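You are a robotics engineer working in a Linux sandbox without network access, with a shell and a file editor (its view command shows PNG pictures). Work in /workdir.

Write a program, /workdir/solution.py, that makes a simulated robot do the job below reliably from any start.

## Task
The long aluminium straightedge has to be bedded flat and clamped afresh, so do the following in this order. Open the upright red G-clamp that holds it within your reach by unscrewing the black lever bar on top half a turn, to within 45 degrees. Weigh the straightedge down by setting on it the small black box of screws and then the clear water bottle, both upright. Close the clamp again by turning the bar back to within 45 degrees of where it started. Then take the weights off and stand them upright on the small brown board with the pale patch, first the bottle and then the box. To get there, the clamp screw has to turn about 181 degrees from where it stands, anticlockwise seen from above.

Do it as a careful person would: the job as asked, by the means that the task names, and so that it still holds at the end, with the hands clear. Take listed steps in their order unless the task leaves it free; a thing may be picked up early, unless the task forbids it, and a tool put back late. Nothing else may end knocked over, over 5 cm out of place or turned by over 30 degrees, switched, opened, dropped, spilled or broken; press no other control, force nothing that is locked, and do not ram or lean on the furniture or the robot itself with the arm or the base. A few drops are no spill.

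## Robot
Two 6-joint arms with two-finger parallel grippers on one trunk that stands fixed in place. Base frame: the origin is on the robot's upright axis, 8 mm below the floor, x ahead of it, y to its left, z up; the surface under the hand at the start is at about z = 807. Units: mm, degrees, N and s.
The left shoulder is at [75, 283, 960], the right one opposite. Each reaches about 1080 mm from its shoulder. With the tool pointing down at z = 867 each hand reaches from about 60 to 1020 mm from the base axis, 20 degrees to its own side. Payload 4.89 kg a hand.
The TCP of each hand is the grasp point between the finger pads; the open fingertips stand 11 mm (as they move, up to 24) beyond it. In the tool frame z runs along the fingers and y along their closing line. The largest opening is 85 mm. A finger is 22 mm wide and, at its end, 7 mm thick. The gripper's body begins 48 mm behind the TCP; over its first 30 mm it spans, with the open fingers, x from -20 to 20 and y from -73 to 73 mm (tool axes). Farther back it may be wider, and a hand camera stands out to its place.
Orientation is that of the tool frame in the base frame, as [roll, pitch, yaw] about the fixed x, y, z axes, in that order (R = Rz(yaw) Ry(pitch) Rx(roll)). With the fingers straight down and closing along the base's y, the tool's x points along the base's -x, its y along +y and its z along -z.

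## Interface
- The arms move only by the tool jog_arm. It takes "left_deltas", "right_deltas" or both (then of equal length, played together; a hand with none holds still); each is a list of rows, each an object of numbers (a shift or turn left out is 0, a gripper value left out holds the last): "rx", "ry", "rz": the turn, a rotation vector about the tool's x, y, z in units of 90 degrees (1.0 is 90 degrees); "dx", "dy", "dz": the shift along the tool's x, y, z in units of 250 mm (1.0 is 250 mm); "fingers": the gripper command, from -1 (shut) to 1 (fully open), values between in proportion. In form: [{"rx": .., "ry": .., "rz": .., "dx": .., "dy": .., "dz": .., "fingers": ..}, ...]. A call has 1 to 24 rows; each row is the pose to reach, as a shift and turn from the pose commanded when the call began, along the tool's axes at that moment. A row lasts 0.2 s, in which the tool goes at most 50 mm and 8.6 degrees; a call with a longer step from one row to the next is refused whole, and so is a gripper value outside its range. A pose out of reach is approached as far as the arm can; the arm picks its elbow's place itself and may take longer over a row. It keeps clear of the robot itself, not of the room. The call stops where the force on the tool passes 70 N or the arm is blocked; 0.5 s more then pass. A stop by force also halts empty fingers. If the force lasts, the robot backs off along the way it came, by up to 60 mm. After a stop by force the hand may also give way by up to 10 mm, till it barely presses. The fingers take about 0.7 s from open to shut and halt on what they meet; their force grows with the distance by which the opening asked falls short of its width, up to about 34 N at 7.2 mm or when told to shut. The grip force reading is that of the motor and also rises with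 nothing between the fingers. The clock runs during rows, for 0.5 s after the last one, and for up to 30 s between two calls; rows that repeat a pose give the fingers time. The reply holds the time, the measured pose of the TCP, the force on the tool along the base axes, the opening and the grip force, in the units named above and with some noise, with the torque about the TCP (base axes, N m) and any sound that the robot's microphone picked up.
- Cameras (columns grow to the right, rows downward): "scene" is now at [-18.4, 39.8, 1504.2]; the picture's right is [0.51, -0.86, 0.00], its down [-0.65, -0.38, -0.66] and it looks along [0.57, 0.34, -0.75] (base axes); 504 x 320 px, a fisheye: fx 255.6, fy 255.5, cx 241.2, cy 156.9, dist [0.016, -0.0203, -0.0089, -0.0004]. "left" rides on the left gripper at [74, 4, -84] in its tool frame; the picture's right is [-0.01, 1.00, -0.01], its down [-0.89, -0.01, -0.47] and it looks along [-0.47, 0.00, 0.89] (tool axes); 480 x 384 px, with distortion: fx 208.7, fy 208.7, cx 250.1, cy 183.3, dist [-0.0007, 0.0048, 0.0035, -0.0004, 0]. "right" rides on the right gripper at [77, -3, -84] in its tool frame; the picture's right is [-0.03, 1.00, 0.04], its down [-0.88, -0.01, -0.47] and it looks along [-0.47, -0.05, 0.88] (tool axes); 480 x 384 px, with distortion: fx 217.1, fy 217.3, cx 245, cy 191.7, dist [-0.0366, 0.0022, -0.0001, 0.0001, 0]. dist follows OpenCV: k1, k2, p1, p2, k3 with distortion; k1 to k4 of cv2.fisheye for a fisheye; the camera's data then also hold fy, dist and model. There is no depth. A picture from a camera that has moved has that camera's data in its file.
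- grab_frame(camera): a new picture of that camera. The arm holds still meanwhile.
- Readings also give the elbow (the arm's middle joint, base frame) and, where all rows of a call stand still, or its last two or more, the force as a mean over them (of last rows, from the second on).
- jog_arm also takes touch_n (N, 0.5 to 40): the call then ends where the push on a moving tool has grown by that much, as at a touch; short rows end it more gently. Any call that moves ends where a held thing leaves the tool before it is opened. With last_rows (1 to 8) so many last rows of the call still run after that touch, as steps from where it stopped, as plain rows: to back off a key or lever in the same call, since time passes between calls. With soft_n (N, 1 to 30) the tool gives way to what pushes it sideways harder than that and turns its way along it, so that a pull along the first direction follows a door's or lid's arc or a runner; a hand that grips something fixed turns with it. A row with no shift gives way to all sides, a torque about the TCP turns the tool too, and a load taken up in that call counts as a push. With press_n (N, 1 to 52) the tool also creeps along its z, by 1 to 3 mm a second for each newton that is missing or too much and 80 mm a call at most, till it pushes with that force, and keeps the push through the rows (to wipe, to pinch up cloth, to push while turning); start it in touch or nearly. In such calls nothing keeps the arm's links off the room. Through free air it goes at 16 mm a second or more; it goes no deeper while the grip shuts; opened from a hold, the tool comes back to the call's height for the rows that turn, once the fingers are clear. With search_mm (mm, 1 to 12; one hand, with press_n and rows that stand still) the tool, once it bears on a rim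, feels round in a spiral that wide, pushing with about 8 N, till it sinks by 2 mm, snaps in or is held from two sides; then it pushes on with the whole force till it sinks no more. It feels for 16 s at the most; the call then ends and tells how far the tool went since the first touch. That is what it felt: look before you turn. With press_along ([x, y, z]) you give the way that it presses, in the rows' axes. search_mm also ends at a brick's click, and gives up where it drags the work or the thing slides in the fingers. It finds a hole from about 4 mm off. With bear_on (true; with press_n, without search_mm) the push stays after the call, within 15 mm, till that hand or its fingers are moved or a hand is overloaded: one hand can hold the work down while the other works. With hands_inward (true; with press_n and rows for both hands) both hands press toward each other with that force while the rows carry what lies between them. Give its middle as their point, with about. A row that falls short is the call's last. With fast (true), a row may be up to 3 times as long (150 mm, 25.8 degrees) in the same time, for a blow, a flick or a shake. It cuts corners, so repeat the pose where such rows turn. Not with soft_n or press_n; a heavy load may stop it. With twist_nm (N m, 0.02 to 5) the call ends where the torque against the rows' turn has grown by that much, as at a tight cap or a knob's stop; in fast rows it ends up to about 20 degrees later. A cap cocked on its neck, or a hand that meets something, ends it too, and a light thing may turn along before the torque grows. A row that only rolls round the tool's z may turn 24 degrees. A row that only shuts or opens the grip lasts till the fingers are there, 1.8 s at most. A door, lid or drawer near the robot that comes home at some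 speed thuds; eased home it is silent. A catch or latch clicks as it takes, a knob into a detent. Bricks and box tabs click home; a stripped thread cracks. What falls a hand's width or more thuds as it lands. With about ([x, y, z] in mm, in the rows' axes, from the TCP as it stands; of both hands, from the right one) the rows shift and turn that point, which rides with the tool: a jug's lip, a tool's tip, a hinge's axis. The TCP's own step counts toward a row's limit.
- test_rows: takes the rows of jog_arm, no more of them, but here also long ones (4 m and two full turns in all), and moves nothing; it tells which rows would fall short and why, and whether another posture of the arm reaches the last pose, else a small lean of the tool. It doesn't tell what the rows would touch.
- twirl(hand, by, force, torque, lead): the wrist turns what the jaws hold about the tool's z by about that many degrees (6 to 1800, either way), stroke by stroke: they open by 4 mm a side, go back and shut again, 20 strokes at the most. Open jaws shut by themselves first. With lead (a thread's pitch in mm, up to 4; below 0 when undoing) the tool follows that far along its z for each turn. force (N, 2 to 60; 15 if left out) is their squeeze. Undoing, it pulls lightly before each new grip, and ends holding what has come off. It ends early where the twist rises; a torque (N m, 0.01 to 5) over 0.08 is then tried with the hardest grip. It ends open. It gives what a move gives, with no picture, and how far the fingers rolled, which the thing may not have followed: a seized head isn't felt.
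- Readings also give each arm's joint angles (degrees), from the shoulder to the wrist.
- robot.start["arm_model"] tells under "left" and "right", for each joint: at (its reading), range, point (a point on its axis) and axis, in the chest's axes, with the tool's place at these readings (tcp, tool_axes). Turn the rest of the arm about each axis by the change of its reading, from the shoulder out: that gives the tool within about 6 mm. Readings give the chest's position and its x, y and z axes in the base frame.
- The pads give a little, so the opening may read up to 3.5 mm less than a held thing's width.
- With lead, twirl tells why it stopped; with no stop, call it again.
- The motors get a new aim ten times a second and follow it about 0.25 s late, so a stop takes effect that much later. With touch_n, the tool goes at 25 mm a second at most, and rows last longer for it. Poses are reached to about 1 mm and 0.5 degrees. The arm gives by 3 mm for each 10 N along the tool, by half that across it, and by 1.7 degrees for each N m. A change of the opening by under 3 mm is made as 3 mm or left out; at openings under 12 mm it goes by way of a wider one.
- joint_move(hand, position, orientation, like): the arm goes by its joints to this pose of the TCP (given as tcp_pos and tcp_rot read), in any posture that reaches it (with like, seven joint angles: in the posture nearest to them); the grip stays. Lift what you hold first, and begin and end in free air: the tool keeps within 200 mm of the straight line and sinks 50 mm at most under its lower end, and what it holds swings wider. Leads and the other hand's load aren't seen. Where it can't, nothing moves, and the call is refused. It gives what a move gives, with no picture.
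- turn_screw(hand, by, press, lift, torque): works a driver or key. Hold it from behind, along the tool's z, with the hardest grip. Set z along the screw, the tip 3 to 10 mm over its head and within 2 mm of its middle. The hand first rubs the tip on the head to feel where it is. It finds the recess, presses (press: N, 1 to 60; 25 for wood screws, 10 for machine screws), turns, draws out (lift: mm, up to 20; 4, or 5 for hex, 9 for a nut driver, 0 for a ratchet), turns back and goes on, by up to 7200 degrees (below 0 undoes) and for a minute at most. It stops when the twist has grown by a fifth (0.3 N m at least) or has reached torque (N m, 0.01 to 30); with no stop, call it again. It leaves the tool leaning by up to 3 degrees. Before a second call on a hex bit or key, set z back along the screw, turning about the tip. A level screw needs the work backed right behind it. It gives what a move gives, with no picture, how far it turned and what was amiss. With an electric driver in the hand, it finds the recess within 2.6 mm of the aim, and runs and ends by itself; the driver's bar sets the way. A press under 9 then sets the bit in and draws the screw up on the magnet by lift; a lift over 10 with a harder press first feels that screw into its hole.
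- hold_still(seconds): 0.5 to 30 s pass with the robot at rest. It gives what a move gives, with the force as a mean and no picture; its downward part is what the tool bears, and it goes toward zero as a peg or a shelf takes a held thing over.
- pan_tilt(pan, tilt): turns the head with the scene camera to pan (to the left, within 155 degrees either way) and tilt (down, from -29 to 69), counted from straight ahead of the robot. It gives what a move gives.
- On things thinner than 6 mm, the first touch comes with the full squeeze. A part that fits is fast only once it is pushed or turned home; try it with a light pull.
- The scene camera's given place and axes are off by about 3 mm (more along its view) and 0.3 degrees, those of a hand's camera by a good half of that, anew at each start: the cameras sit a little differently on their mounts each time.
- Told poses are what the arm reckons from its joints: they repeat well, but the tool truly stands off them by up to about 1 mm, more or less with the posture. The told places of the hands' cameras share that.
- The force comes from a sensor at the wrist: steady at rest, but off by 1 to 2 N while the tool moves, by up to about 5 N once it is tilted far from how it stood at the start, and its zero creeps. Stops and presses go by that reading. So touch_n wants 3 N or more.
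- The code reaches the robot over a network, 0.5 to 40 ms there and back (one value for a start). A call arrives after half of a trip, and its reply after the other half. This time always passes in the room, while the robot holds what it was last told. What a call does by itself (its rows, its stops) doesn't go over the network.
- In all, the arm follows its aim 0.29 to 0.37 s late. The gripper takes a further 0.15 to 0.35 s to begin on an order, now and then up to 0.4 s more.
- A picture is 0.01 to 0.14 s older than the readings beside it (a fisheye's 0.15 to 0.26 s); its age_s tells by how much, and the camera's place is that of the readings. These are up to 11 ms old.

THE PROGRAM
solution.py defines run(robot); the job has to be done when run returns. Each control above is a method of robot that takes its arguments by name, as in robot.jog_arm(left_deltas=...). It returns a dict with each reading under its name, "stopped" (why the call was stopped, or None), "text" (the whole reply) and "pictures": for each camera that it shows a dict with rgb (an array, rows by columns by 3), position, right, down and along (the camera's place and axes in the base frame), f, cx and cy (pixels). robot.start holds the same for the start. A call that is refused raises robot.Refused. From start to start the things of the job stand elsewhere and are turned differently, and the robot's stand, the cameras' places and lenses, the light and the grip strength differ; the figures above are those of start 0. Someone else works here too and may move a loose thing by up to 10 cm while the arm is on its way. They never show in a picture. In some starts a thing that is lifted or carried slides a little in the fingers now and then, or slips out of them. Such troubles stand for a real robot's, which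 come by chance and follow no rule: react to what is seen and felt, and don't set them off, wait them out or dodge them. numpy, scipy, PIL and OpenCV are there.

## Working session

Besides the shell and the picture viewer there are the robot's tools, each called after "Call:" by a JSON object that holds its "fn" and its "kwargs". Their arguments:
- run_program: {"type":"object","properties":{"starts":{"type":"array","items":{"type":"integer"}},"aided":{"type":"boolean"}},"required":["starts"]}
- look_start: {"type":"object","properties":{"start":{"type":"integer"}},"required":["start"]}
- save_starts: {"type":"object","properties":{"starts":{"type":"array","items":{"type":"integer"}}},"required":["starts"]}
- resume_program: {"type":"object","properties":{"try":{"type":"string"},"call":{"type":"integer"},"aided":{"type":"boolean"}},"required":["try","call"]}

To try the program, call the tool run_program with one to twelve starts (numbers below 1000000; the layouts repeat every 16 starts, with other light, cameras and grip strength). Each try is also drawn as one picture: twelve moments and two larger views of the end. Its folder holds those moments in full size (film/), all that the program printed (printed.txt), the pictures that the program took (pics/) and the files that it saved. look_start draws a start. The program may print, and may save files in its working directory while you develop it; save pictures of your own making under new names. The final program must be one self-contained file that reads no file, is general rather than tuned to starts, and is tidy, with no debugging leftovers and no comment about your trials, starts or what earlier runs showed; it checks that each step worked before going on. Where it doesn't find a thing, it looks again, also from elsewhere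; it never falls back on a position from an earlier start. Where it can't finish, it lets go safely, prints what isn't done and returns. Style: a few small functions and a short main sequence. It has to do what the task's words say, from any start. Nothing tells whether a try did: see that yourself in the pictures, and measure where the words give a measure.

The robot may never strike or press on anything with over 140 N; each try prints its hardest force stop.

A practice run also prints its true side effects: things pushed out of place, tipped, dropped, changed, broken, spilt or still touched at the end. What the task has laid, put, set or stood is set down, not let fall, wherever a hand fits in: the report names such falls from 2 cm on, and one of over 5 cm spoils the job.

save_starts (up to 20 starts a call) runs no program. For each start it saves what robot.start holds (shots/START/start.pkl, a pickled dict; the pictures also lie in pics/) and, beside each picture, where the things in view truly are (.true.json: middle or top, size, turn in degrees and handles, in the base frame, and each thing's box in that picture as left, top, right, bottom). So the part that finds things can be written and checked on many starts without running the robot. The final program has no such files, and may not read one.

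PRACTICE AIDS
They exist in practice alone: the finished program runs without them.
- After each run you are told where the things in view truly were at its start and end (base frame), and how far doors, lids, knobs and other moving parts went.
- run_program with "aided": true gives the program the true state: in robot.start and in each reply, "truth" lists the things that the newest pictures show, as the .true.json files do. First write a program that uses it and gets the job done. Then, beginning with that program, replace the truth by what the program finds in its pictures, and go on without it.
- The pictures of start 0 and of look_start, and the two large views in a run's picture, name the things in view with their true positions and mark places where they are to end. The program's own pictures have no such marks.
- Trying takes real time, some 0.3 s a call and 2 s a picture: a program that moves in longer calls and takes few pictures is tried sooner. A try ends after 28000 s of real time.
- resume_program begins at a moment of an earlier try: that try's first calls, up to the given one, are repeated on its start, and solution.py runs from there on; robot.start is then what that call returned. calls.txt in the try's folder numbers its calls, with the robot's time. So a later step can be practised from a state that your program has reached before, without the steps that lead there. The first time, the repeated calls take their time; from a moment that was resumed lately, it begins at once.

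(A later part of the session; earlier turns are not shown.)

View /workdir/dev/ov_scene0.png

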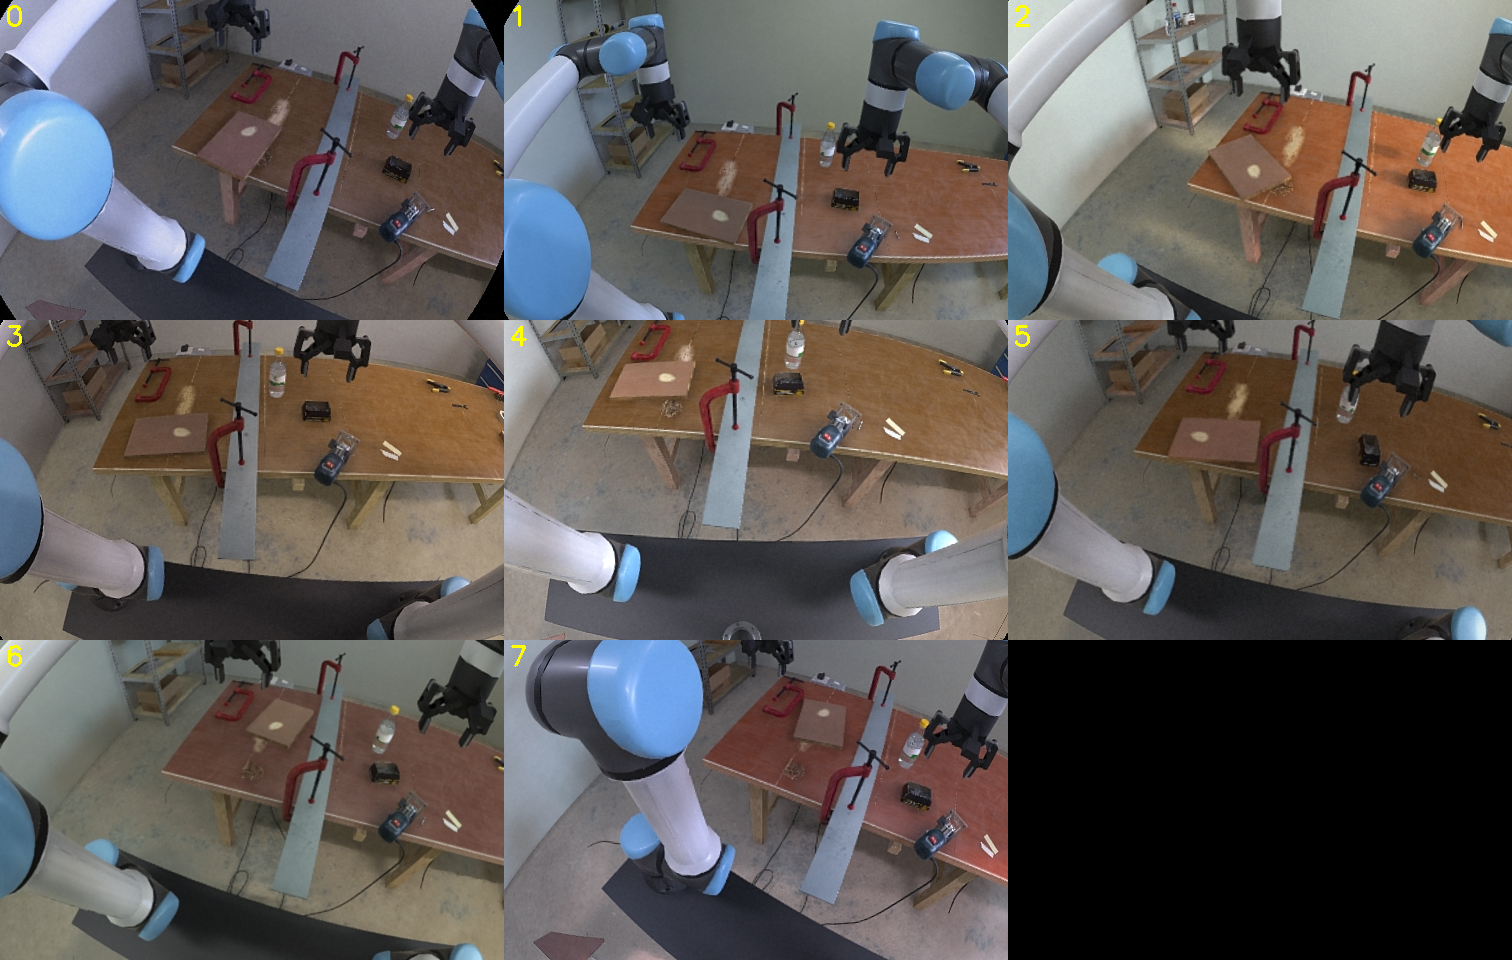

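View /workdir/dev/ov_scene1.png

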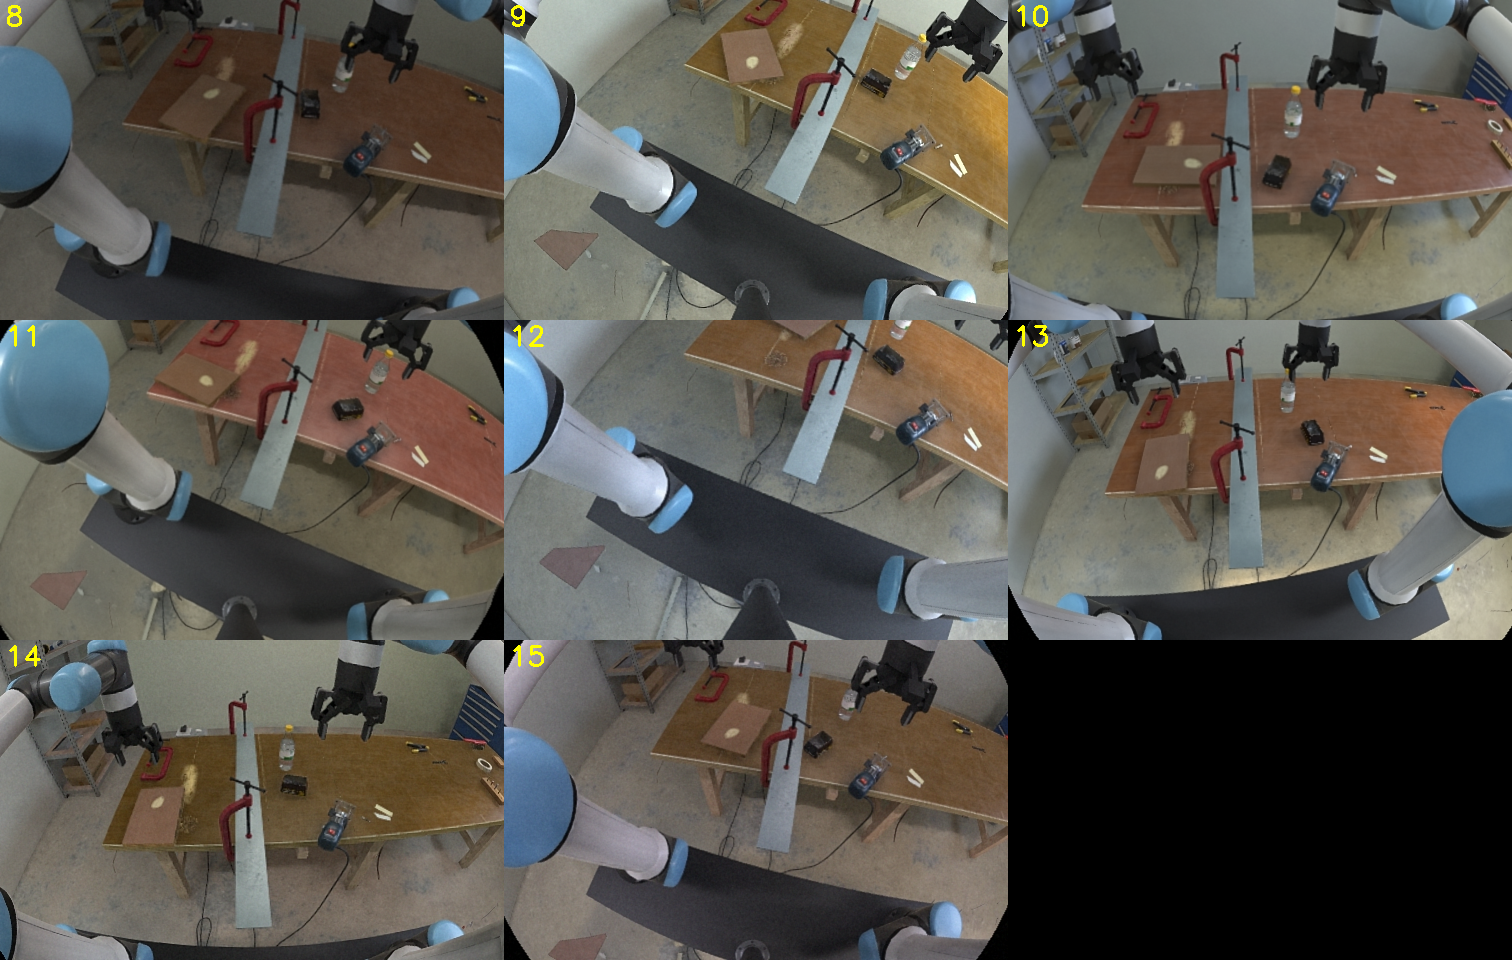

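View /workdir/dev/ov_left0.png

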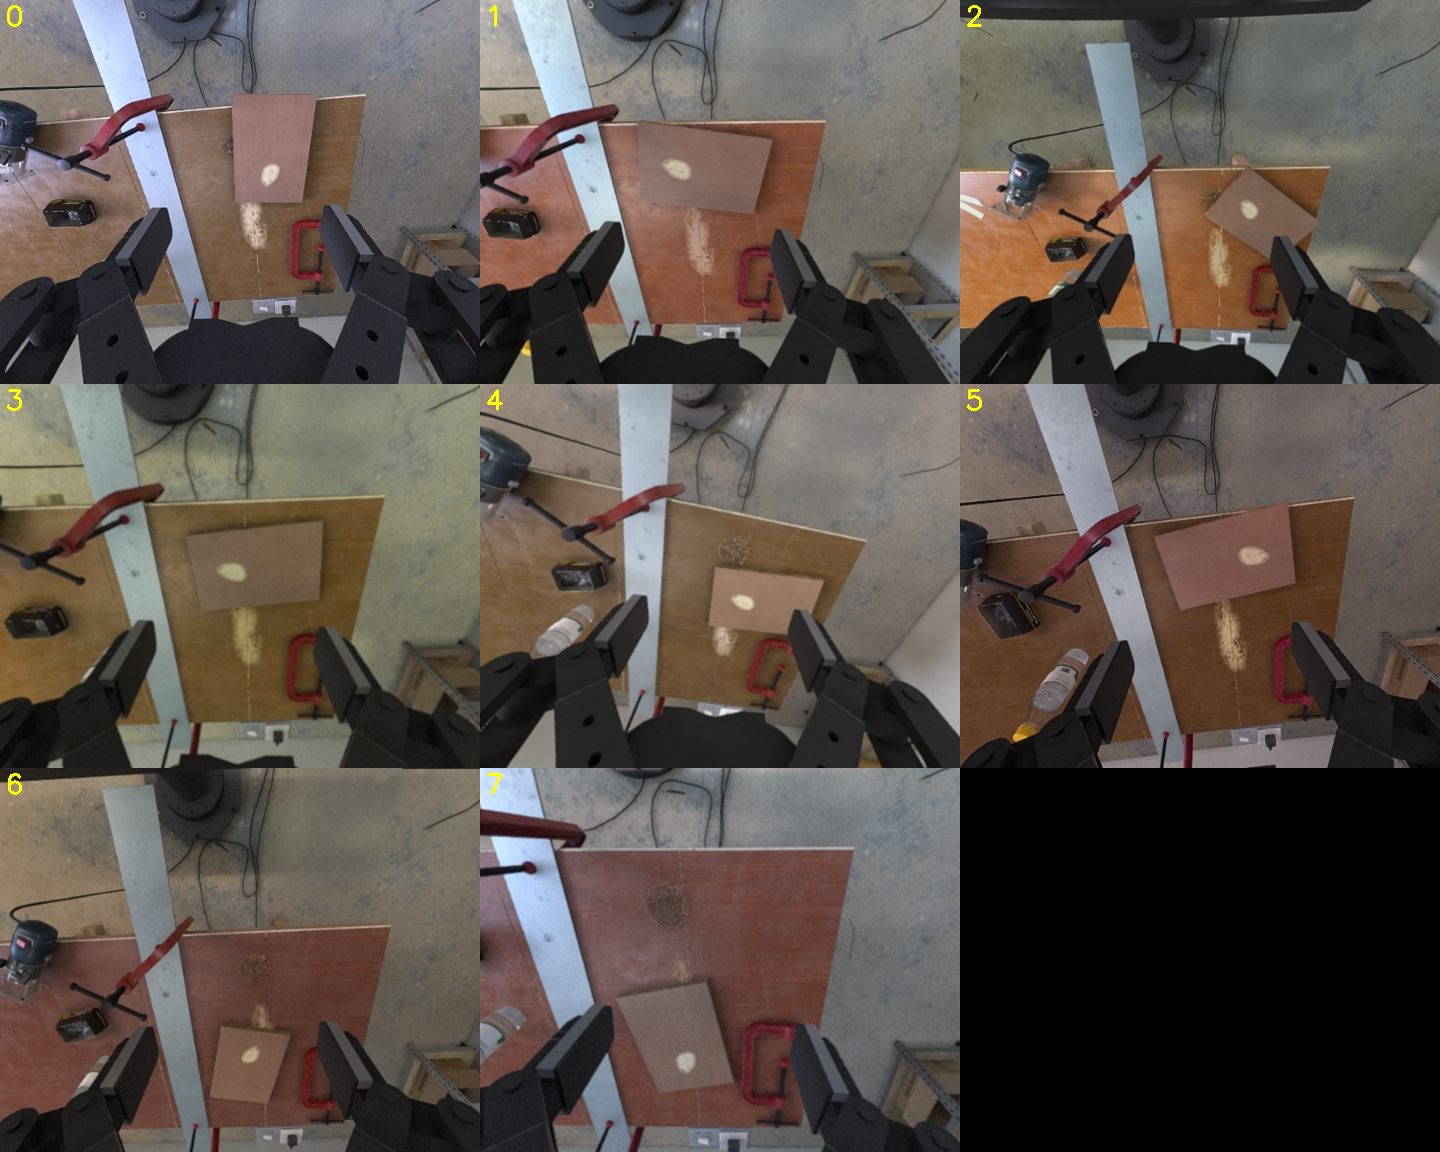

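View /workdir/dev/ov_right0.png

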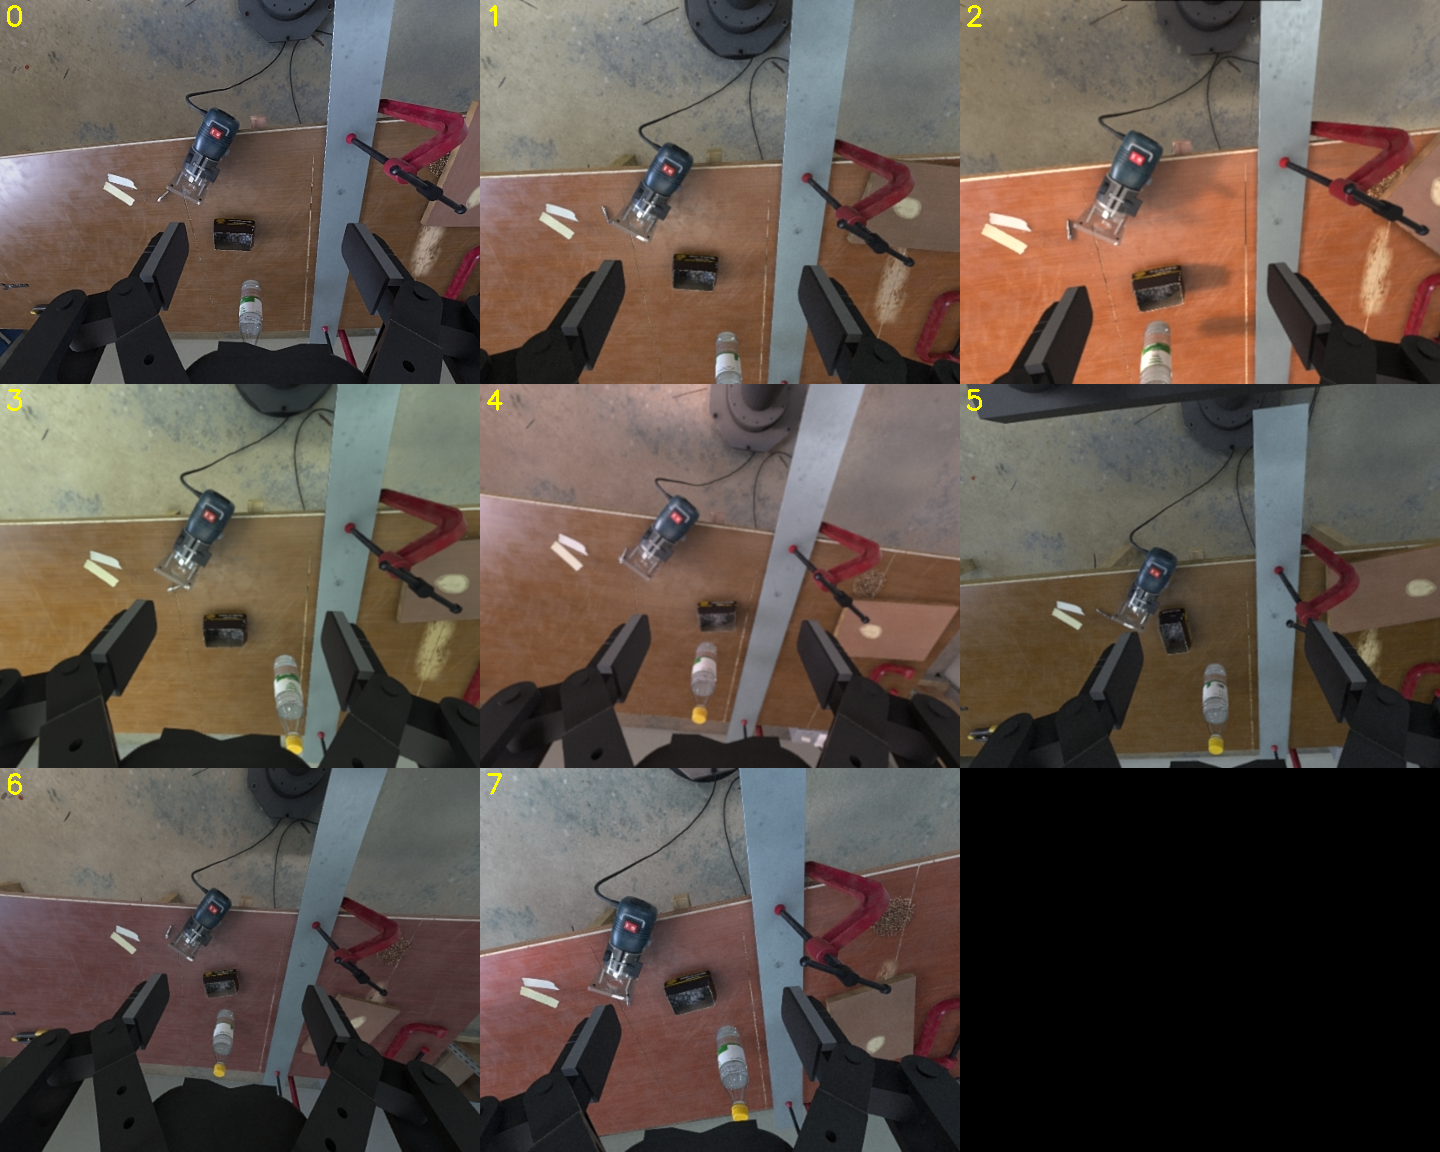

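```bash
cd /workdir && cat > dev/base.py <<'E'
import numpy as np, cv2, pickle
from scipy.spatial.transform import Rotation as Rot

DOWN = np.diag([-1., 1., -1.])
def rz(a): return Rot.from_euler('z', a, degrees=True).as_matrix()
def ry(a): return Rot.from_euler('y', a, degrees=True).as_matrix()
def aim(yaw, tilt=0): return rz(yaw) @ ry(-tilt) @ DOWN

class Arm:
    def __init__(s, robot, side):
        s.robot, s.side = robot, side
        s.r = robot.start
    @property
    def p(s): return np.array(s.r[s.side+'_tcp_pos'], float)
    @property
    def R(s): return Rot.from_euler('xyz', s.r[s.side+'_tcp_rot'], degrees=True).as_matrix()
    def jog(s, rows, **kw):
        s.r = s.robot.jog_arm(**{s.side+'_deltas': rows}, **kw)
        if s.r['stopped']: print('STOPPED', s.r['stopped'])
        return s.r
    def go(s, p=None, R=None, step=40, turn=7, fingers=None, **kw):
        p = s.p if p is None else np.array(p, float); R = s.R if R is None else R
        while True:
            d = s.R.T @ (p - s.p); w = Rot.from_matrix(s.R.T @ R).as_rotvec(degrees=True)
            n = max(1, int(np.ceil(max(np.linalg.norm(d)/step, np.linalg.norm(w)/turn))))
            rows = []
            for i in range(1, min(n, 24)+1):
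                row = dict(zip(('dx','dy','dz','rx','ry','rz'), map(float, np.r_[d/250, w/90]*i/n)))
                if fingers is not None: row['fingers'] = fingers/42.5-1
                rows.append(row)
            s.jog(rows, **kw)
            if n <= 24 or s.r['stopped']: return s.r
    def grip(s, w):
        return s.jog([{'fingers': w/42.5-1}])
    def show(s, tag=''):
        print(tag, {k[len(s.side)+1:]: v for k, v in s.r.items() if k.startswith(s.side+'_')}, s.r['clock'])
    def look(s):
        r = s.robot.grab_frame(camera=s.side)
        return r
def truth(r): return {t['name']: t for t in (r['truth']['things'] if isinstance(r['truth'], dict) else r['truth'])}
E
cat dev/base.py > solution.py; cat >> solution.py <<'E'
def run(robot):
    print(robot.start['truth'])
    T = truth(robot.start)
    L, R = Arm(robot, 'left'), Arm(robot, 'right')
    hub = np.array(T['clamp screw']['centre']); hub[2] = T['clamp screw']['handles'][0][2]
    box = np.array(T['box of wood screws']['centre']); bot = np.array(T['water bottle']['centre'])
    r = R.go([500,-400,1200]); print(r.keys(), r['text'], r['pictures'].keys())
    r = robot.pan_tilt(pan=0, tilt=42); print(r.keys(), r['text'], r['pictures'].keys())
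    L.go(hub+[0,0,120]); r = L.look(); print(r.keys(), r['text'])
    L.go(hub+[0,0,50], aim(-30)); L.look()
    L.go(hub+[0,0,50], aim(60)); L.look(); L.show()
    L.go(hub+[-60,120,60], aim(-60,50)); L.look(); L.show()
    L.go([450,400,1250], aim(0))
    R.go(box+[0,0,250], aim(0)); R.look()
    R.go(box+[0,0,140], aim(87)); R.look(); R.show()
    R.go(box+[0,0,70], aim(87)); R.look()
    R.go(box+[0,0,250], aim(10,55)); R.look()
    A = aim(10,55)
    g = bot+[0,0,20]
    R.go(g-A[:,2]*180, A); R.look(); R.show()
    R.go(g-A[:,2]*110, A); R.look(); R.show()
    R.go(g-A[:,2]*70, A); R.look(); R.show()
    robot.grab_frame(camera='scene')
E
```

```text
(no output)
```

Call:
{"fn": "run_program", "kwargs": {"starts": [0], "aided": true}}

```text
start 0: the program ran to its end; ended at 32 s after 26 calls; force stops 0; side effects: none; picture: runs/002_start0/film.png
truly, at the start (base frame, mm): clamp screw middle [498.0, 59.0, 973.0], turned to 3655.5 degrees (shut 0.0, open 16650.0); box of wood screws middle [745.0, -203.0, 833.0], turned -93.0 degrees; aluminium straightedge middle [770.0, 77.0, 810.0], turned -86.0 degrees; water bottle middle [973.0, -160.0, 914.0], turned -41.0 degrees; laminated test board middle [573.0, 391.0, 816.0], turned 179.0 degrees; router switch middle [468.0, -218.0, 877.0], turned to -12.0 degrees (shut -12.0, open 12.0); base clamp knob middle [544.0, -233.0, 891.0], turned to -0.0 degrees (shut 0.0, open 180.0); depth wheel middle [513.0, -273.0, 887.0], turned to -0.0 degrees (shut -160.0, open 91.0); trim router middle [497.0, -244.0, 844.0], turned 59.0 degrees; spindle lock middle [519.0, -205.0, 839.0], slid to 0.0 (shut 0.0, open 12.0); router base middle [552.0, -269.0, 847.0], slid to -0.0 (shut -14.0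, open 8.0); collet nut middle [575.0, -283.0, 848.0], turned to 240.0 degrees (shut 0.0, open 240.0); near g-clamp middle [467.0, 93.0, 873.0], turned -48.0 degrees; clamp pad middle [498.0, 59.0, 819.0], slid to 40.6 (shut 0.0, open 185.0)
truly, at the end (base frame, mm): clamp screw middle [498.0, 59.0, 973.0], turned to 3655.5 degrees (shut 0.0, open 16650.0); box of wood screws middle [745.0, -203.0, 833.0], turned -93.0 degrees; aluminium straightedge middle [770.0, 77.0, 810.0], turned -86.0 degrees; water bottle middle [973.0, -160.0, 914.0], turned -41.0 degrees; laminated test board middle [573.0, 391.0, 816.0], turned 179.0 degrees; lid middle [973.0, -160.0, 1017.0], turned -41.0 degrees; base clamp knob middle [544.0, -233.0, 891.0], turned to -0.0 degrees (shut 0.0, open 180.0); clamp screw middle [1195.0, 110.0, 973.0], turned to 3655.5 degrees (shut 0.0, open 16650.0); router base middle [552.0, -269.0, 847.0], slid to -0.0 (shut -14.0, open 8.0); spindle lock middle [519.0, -205.0, 839.0], slid to 0.0 (shut 0.0, open 12.0); clamp pad middle [1195.0, 110.0, 819.0], slid to 40.6 (shut 0.0, open 185.0); depth wheel middle [513.0, -273.0, 887.0], turned to -0.0 degrees (shut -160.0, open 91.0); trim router middle [497.0, -244.0, 844.0], turned 59.0 degrees
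truly, parts that move: clamp screw turns from 0 (shut) to 16650 (open) degrees: 3655.5 at the start, 3655.5 to 3655.5 on the way, 3655.5 at the end; router switch turns from -12 (shut) to 12 (open) degrees: -12 at the start, -12 to -12 on the way, -12 at the end; base clamp knob turns from 0 (shut) to 180 (open) degrees: -0 at the start, -0 to -0 on the way, -0 at the end; depth wheel turns from -160 (shut) to 91 (open) degrees: -0 at the start, -0 to -0 on the way, -0 at the end; spindle lock slides from 0 (shut) to 12 (open) mm: 0 at the start, 0 to 0 on the way, 0 at the end; router base slides from -14 (shut) to 8 (open) mm: -0 at the start, -0 to -0 on the way, -0 at the end; collet nut turns from 0 (shut) to 240 (open) degrees: 240 at the start, 240 to 240 on the way, 240 at the end; clamp pad slides from 0 (shut) to 185 (open) mm: 40.6 at the start, 40.6 to 40.6 on the way, 40.6 at the end
', 'right_joint angles', 'right_elbow', 'chest position', 'chest axes', 'head pan, tilt', 'truth', 'pictures']) clock: 3.5
left_tcp_pos: [453.4, 329.4, 1267.0]
left_tcp_rot: [-180.0, 0.0, -180.0]
left_ft_force: [0.0, 0.6, 0.2]
left_ft_torque: [-0.07, 0.0, 0.01]
left_width: 85.2
left_grip_force: 0.0
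left_joint angles: [-6.4, -11.9, 0.0, 82.0, 70.1, 90.0, -6.4]
left_elbow: [-25.9, 402.8, 1376.0]
right_tcp_pos: [499.9, -399.8, 1200.2]
right_tcp_rot: [180.0, 0.0, -179.9]
right_ft_force: [-0.1, 0.6, -0.7]
right_ft_torque: [-0.1, -0.01, 0.0]
right_width: 85.2
right_grip_force: 0.0
right_joint angles: [-15.1, -9.1, 0.0, 89.9, 80.8, 90.0, -15.2]
right_elbow: [-3.0, -396.1, 1380.1]
chest position: [-0.1, 0.1, 960.0]
chest axes: [[1.0, 0.0, 0.0], [0.0, 1.0, 0.0], [0.0, 0.0, 1.0]]
head pan, tilt: [0.0, 41.9] dict_keys([])
dict_keys(['stopped', 'text', 'taken', 'truth', 'pictures']) taken
 {'tcp_pos': [497.8, 59.2, 1102.8], 'tcp_rot': [-179.9, 0.1, -120.0], 'ft_force': [0.9, 0.3, 0.4], 'ft_torque': [0.0, 0.12, 0.03], 'width': 85.2, 'grip_force': 0.1, 'joint angles': [25.9, 8.2, 0.0, 87.1, 95.4, 90.1, 85.8], 'elbow': [112.2, 387.0, 1380.9]} 10.8
 {'tcp_pos': [438.8, 178.6, 1113.1], 'tcp_rot': [179.8, 50.1, 119.8], 'ft_force': [1.2, 0.6, -0.1], 'ft_torque': [-0.06, 0.03, -0.1], 'width': 85.2, 'grip_force': 0.1, 'joint angles': [-11.1, -29.2, 0.0, 133.8, 125.9, 43.5, -61.9], 'elbow': [-142.0, 373.2, 1330.9]} 15.3
 {'tcp_pos': [745.3, -203.2, 972.6], 'tcp_rot': [-179.7, 0.0, -93.1], 'ft_force': [-0.2, -0.1, 0.0], 'ft_torque': [0.01, -0.02, 0.01], 'width': 85.2, 'grip_force': 0.0, 'joint angles': [6.8, 32.3, 0.0, 73.2, 105.8, 90.0, -80.1], 'elbow': [285.0, -385.9, 1319.1]} 24.0
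 {'tcp_pos': [827.7, -185.9, 1037.0], 'tcp_rot': [179.9, 55.0, -170.1], 'ft_force': [-2.5, 1.7, 0.1], 'ft_torque': [-0.29, -0.16, -0.24], 'width': 85.2, 'grip_force': 0.0, 'joint angles': [6.4, 30.7, 0.0, 95.4, 181.1, 87.0, -2.0], 'elbow': [275.0, -389.1, 1325.1]} 29.9
 {'tcp_pos': [884.3, -175.9, 996.8], 'tcp_rot': [-179.2, 54.9, -169.3], 'ft_force': [-2.1, 1.8, 0.0], 'ft_torque': [-0.31, -0.13, -0.25], 'width': 85.2, 'grip_force': 0.2, 'joint angles': [6.9, 40.3, 0.0, 85.7, 180.8, 87.6, -2.2], 'elbow': [332.2, -380.0, 1284.0]} 31.1
 {'tcp_pos': [916.4, -169.8, 974.2], 'tcp_rot': [179.9, 54.9, -170.0], 'ft_force': [-2.5, 1.7, -1.0], 'ft_torque': [-0.28, -0.29, -0.26], 'width': 85.2, 'grip_force': 0.1, 'joint angles': [6.9, 45.7, 0.0, 79.4, 180.0, 87.4, -1.7], 'elbow': [360.8, -376.0, 1256.9]} 32.0
```

```bash
cd /workdir && ls -R runs/002_start0 | head -70; cat runs/002_start0/calls.txt; cat > dev/mont.py <<'E'
import sys,numpy as np,cv2
out=sys.argv[1]; cols=int(sys.argv[2]); sc=float(sys.argv[3]); fs=sys.argv[4:]
ims=[]
for f in fs:
    im=cv2.imread(f); im=cv2.resize(im,None,fx=sc,fy=sc,interpolation=cv2.INTER_CUBIC if sc>1 else cv2.INTER_AREA)
    cv2.putText(im,f.replace('runs/','').replace('pics/','').replace('.png','')[-32:],(3,14),0,0.45,(0,255,255),1); ims.append(im)
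H=max(i.shape[0] for i in ims);W=max(i.shape[1] for i in ims)
rows=(len(ims)+cols-1)//cols
M=np.zeros((rows*H,cols*W,3),np.uint8)
for k,i in enumerate(ims): M[k//cols*H:k//cols*H+i.shape[0],k%cols*W:k%cols*W+i.shape[1]]=i
cv2.imwrite(out,M)
E
python3 dev/mont.py dev/m.png 4 1 $(ls runs/002_start0/pics/*.png | grep -v 000_)
```

```text
runs/002_start0:
calls.txt
film
film.png
pics
printed.txt
solution.py

runs/002_start0/film:
00_0s.png
01_6s.png
02_6s.png
03_15s.png
04_15s.png
05_21s.png
06_21s.png
07_29s.png
08_29s.png
09_32s.png
10_32s.png
11_32s.png

runs/002_start0/pics:
000_left.json
000_left.png
000_right.json
000_right.png
000_scene.json
000_scene.png
005_left.json
005_left.png
007_left.json
007_left.png
009_left.json
009_left.png
012_left.json
012_left.png
016_right.json
016_right.png
018_right.json
018_right.png
020_right.json
020_right.png
023_right.json
023_right.png
025_right.json
025_right.png
027_right.json
027_right.png
029_right.json
029_right.png
030_scene.json
030_scene.png
1 2.1 s jog_arm
2 3.5 s pan_tilt
3 5.8 s jog_arm
4 5.8 s grab_frame
5 7.5 s jog_arm
6 7.5 s grab_frame
7 10.8 s jog_arm
8 10.8 s grab_frame
9 15.3 s jog_arm
10 15.3 s grab_frame
11 18.2 s jog_arm
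12 20.6 s jog_arm
13 20.7 s grab_frame
14 24.0 s jog_arm
15 24.0 s grab_frame
16 25.1 s jog_arm
17 25.1 s grab_frame
18 28.6 s jog_arm
19 28.6 s grab_frame
20 29.9 s jog_arm
21 29.9 s grab_frame
22 31.1 s jog_arm
23 31.1 s grab_frame
24 32.0 s jog_arm
25 32.0 s grab_frame
26 32.0 s grab_frame
```

View /workdir/dev/m.png

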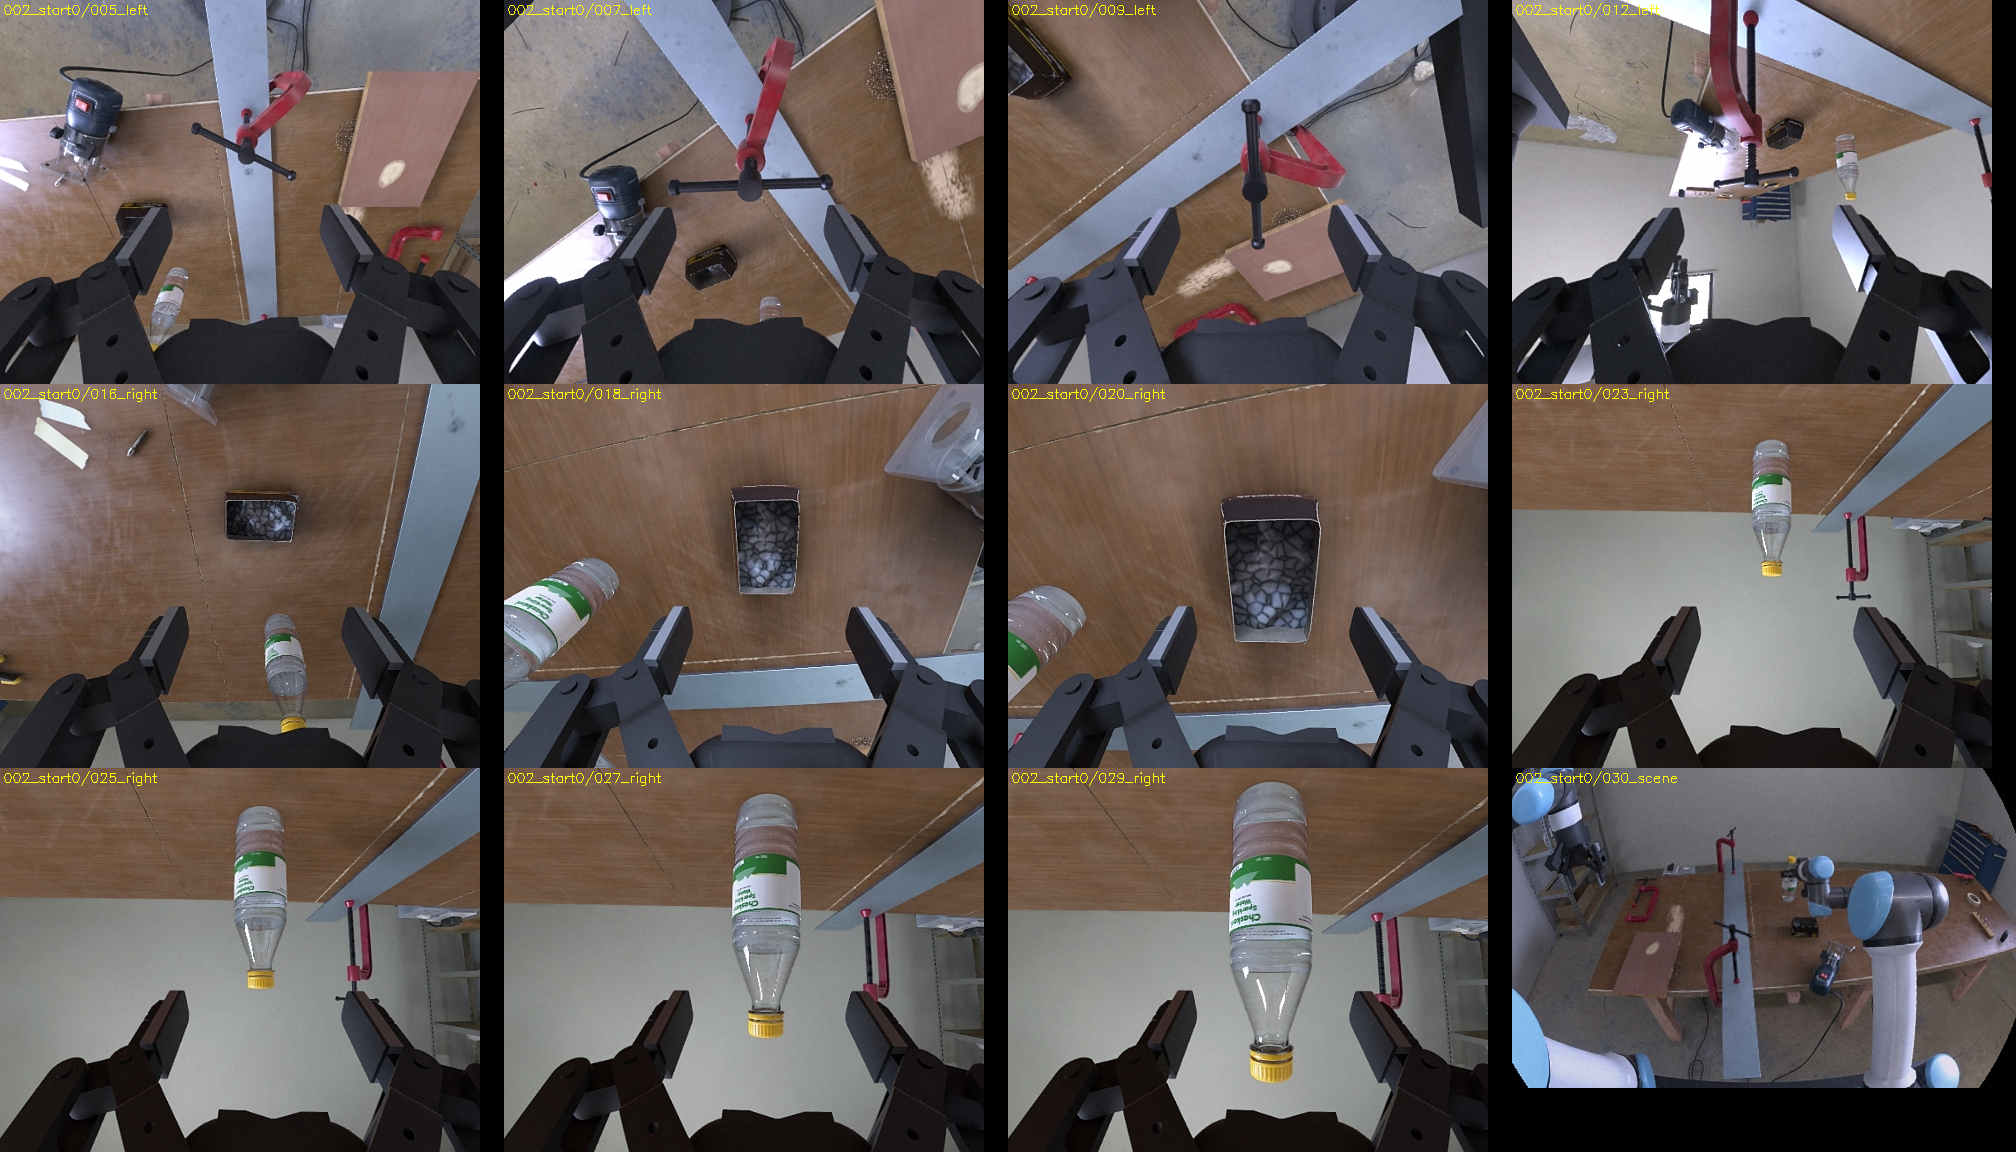

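```bash
cd /workdir && cat > dev/cam.py <<'E'
import json,numpy as np,cv2
from PIL import Image
def load(path):
    d=json.load(open(path.replace('.png','.json')))
    d={k:(np.array(v) if isinstance(v,list) else v) for k,v in d.items()}
    d['rgb']=np.array(Image.open(path).convert('RGB')); return d
def proj(p,X):
    X=np.asarray(X,float); R=np.array([p['right'],p['down'],p['along']]); c=(X-p['position'])@R.T
    x,y=c[...,0]/c[...,2],c[...,1]/c[...,2]; r2=x*x+y*y; k=p['dist']
    if p['model']=='fisheye':
        r=np.sqrt(r2)+1e-9; t=np.arctan(r); s=t*(1+k[0]*t**2+k[1]*t**4+k[2]*t**6+k[3]*t**8)/r; u,v=x*s,y*s
    else:
        s=1+k[0]*r2+k[1]*r2**2+k[4]*r2**3
        u=x*s+2*k[2]*x*y+k[3]*(r2+2*x*x); v=y*s+k[2]*(r2+2*y*y)+2*k[3]*x*y
    return np.stack([p['f']*u+p['cx'],p['fy']*v+p['cy']],-1)
def plane(p,o,a,b,ra,rb,res):
    A,B=np.meshgrid(np.arange(*ra,res),np.arange(*rb,res))
    X=np.array(o)+A[...,None]*np.array(a)+B[...,None]*np.array(b)
    uv=proj(p,X).astype(np.float32)
    return cv2.remap(p['rgb'],uv[...,0],uv[...,1],cv2.INTER_CUBIC)
def grid(im,ra,rb,res,step=10):
    im=im.copy(); o=im.copy()
    for a in range(int(ra[0]),int(ra[1]),step):
        x=int((a-ra[0])/res); cv2.line(o,(x,0),(x,im.shape[0]),(0,255,255) if a else (255,0,0),1); cv2.putText(im,str(a),(x-8,10),0,.35,(255,255,0))
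    for b in range(int(rb[0]),int(rb[1]),step):
        y=int((b-rb[0])/res); cv2.line(o,(0,y),(im.shape[1],y),(0,255,255) if b else (255,0,0),1); cv2.putText(im,str(b),(0,y),0,.35,(255,255,0))
    return cv2.addWeighted(im,.8,o,.2,0)
E
cat > dev/t1.py <<'E'
import sys; sys.path.insert(0,'dev')
from cam import *
d='runs/002_start0/pics/'
p=load(d+'029_right.png'); a=np.radians(10)
A=grid(plane(p,[973,-160,807],[-np.sin(a),np.cos(a),0],[0,0,-1],(-50,50),(-230,10),.25),(-50,50),(-230,10),.25)
p=load(d+'007_left.png'); a=np.radians(61.5)
B=grid(plane(p,[498,59,1053],[-np.sin(a),np.cos(a),0],[np.cos(a),np.sin(a),0],(-50,50),(-120,120),.25),(-50,50),(-120,120),.25)
p=load(d+'012_left.png')
C=grid(plane(p,[498,59,1053],[np.cos(a),np.sin(a),0],[0,0,-1],(-70,70),(-60,180),.25),(-70,70),(-60,180),.25)
p=load(d+'020_right.png'); a=np.radians(87)
D=grid(plane(p,[745,-203,859],[-np.sin(a),np.cos(a),0],[np.cos(a),np.sin(a),0],(-50,50),(-120,120),.25),(-50,50),(-120,120),.25)
Image.fromarray(np.hstack([A,B,C,D])).save('dev/m.png')
E
python3 dev/t1.py
```

```text
(no output)
```

View /workdir/dev/m.png

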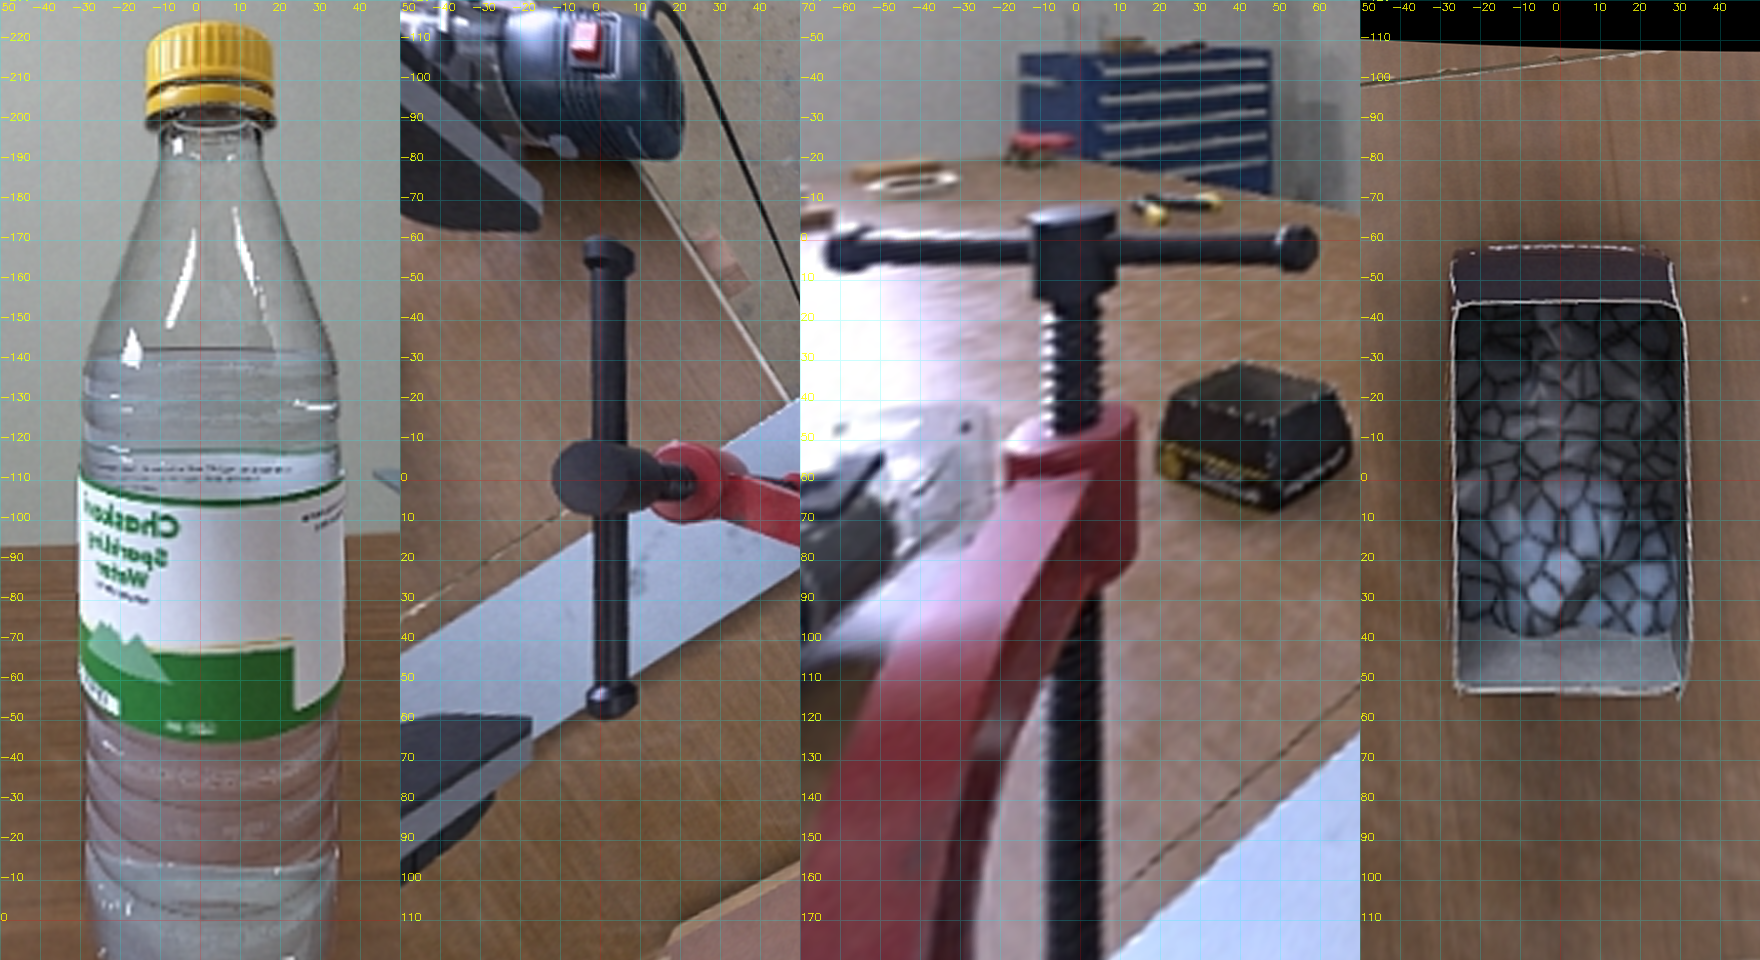

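View /workdir/runs/002_start0/film.png

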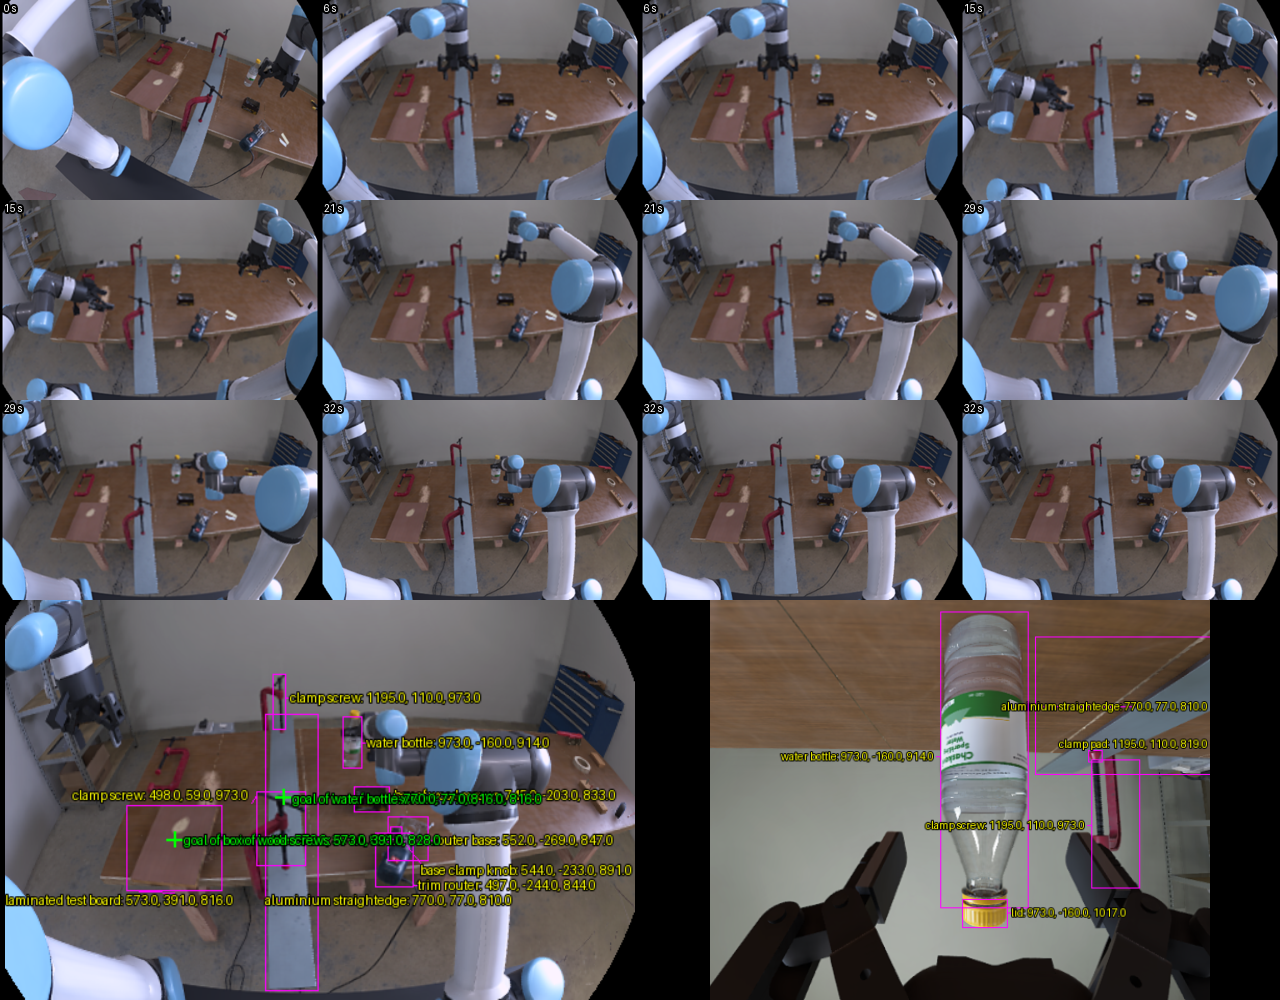

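Call:
{"fn": "save_starts", "kwargs": {"starts": [16,17,18,19,20,21,22,23,24,25,26,27,28,29,30,31,33,44,49,60]}}

```text
shots/16: start.pkl, pics/000_scene.true.json, pics/000_right.true.json, pics/000_left.true.json
shots/17: start.pkl, pics/000_scene.true.json, pics/000_right.true.json, pics/000_left.true.json
shots/18: start.pkl, pics/000_scene.true.json, pics/000_right.true.json, pics/000_left.true.json
shots/19: start.pkl, pics/000_scene.true.json, pics/000_right.true.json, pics/000_left.true.json
shots/20: start.pkl, pics/000_scene.true.json, pics/000_right.true.json, pics/000_left.true.json
shots/21: start.pkl, pics/000_scene.true.json, pics/000_right.true.json, pics/000_left.true.json
shots/22: start.pkl, pics/000_scene.true.json, pics/000_right.true.json, pics/000_left.true.json
shots/23: start.pkl, pics/000_scene.true.json, pics/000_right.true.json, pics/000_left.true.json
shots/24: start.pkl, pics/000_scene.true.json, pics/000_right.true.json, pics/000_left.true.json
shots/25: start.pkl, pics/000_scene.true.json, pics/000_right.true.json, pics/000_left.true.json
shots/26: start.pkl, pics/000_scene.true.json, pics/000_right.true.json, pics/000_left.true.json
shots/27: start.pkl, pics/000_scene.true.json, pics/000_right.true.json, pics/000_left.true.json
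shots/28: start.pkl, pics/000_scene.true.json, pics/000_right.true.json, pics/000_left.true.json
shots/29: start.pkl, pics/000_scene.true.json, pics/000_right.true.json, pics/000_left.true.json
shots/30: start.pkl, pics/000_scene.true.json, pics/000_right.true.json, pics/000_left.true.json
shots/31: start.pkl, pics/000_scene.true.json, pics/000_right.true.json, pics/000_left.true.json
shots/33: start.pkl, pics/000_scene.true.json, pics/000_right.true.json, pics/000_left.true.json
shots/44: start.pkl, pics/000_scene.true.json, pics/000_right.true.json, pics/000_left.true.json
shots/49: start.pkl, pics/000_scene.true.json, pics/000_right.true.json, pics/000_left.true.json
shots/60: start.pkl, pics/000_scene.true.json, pics/000_right.true.json, pics/000_left.true.json
```

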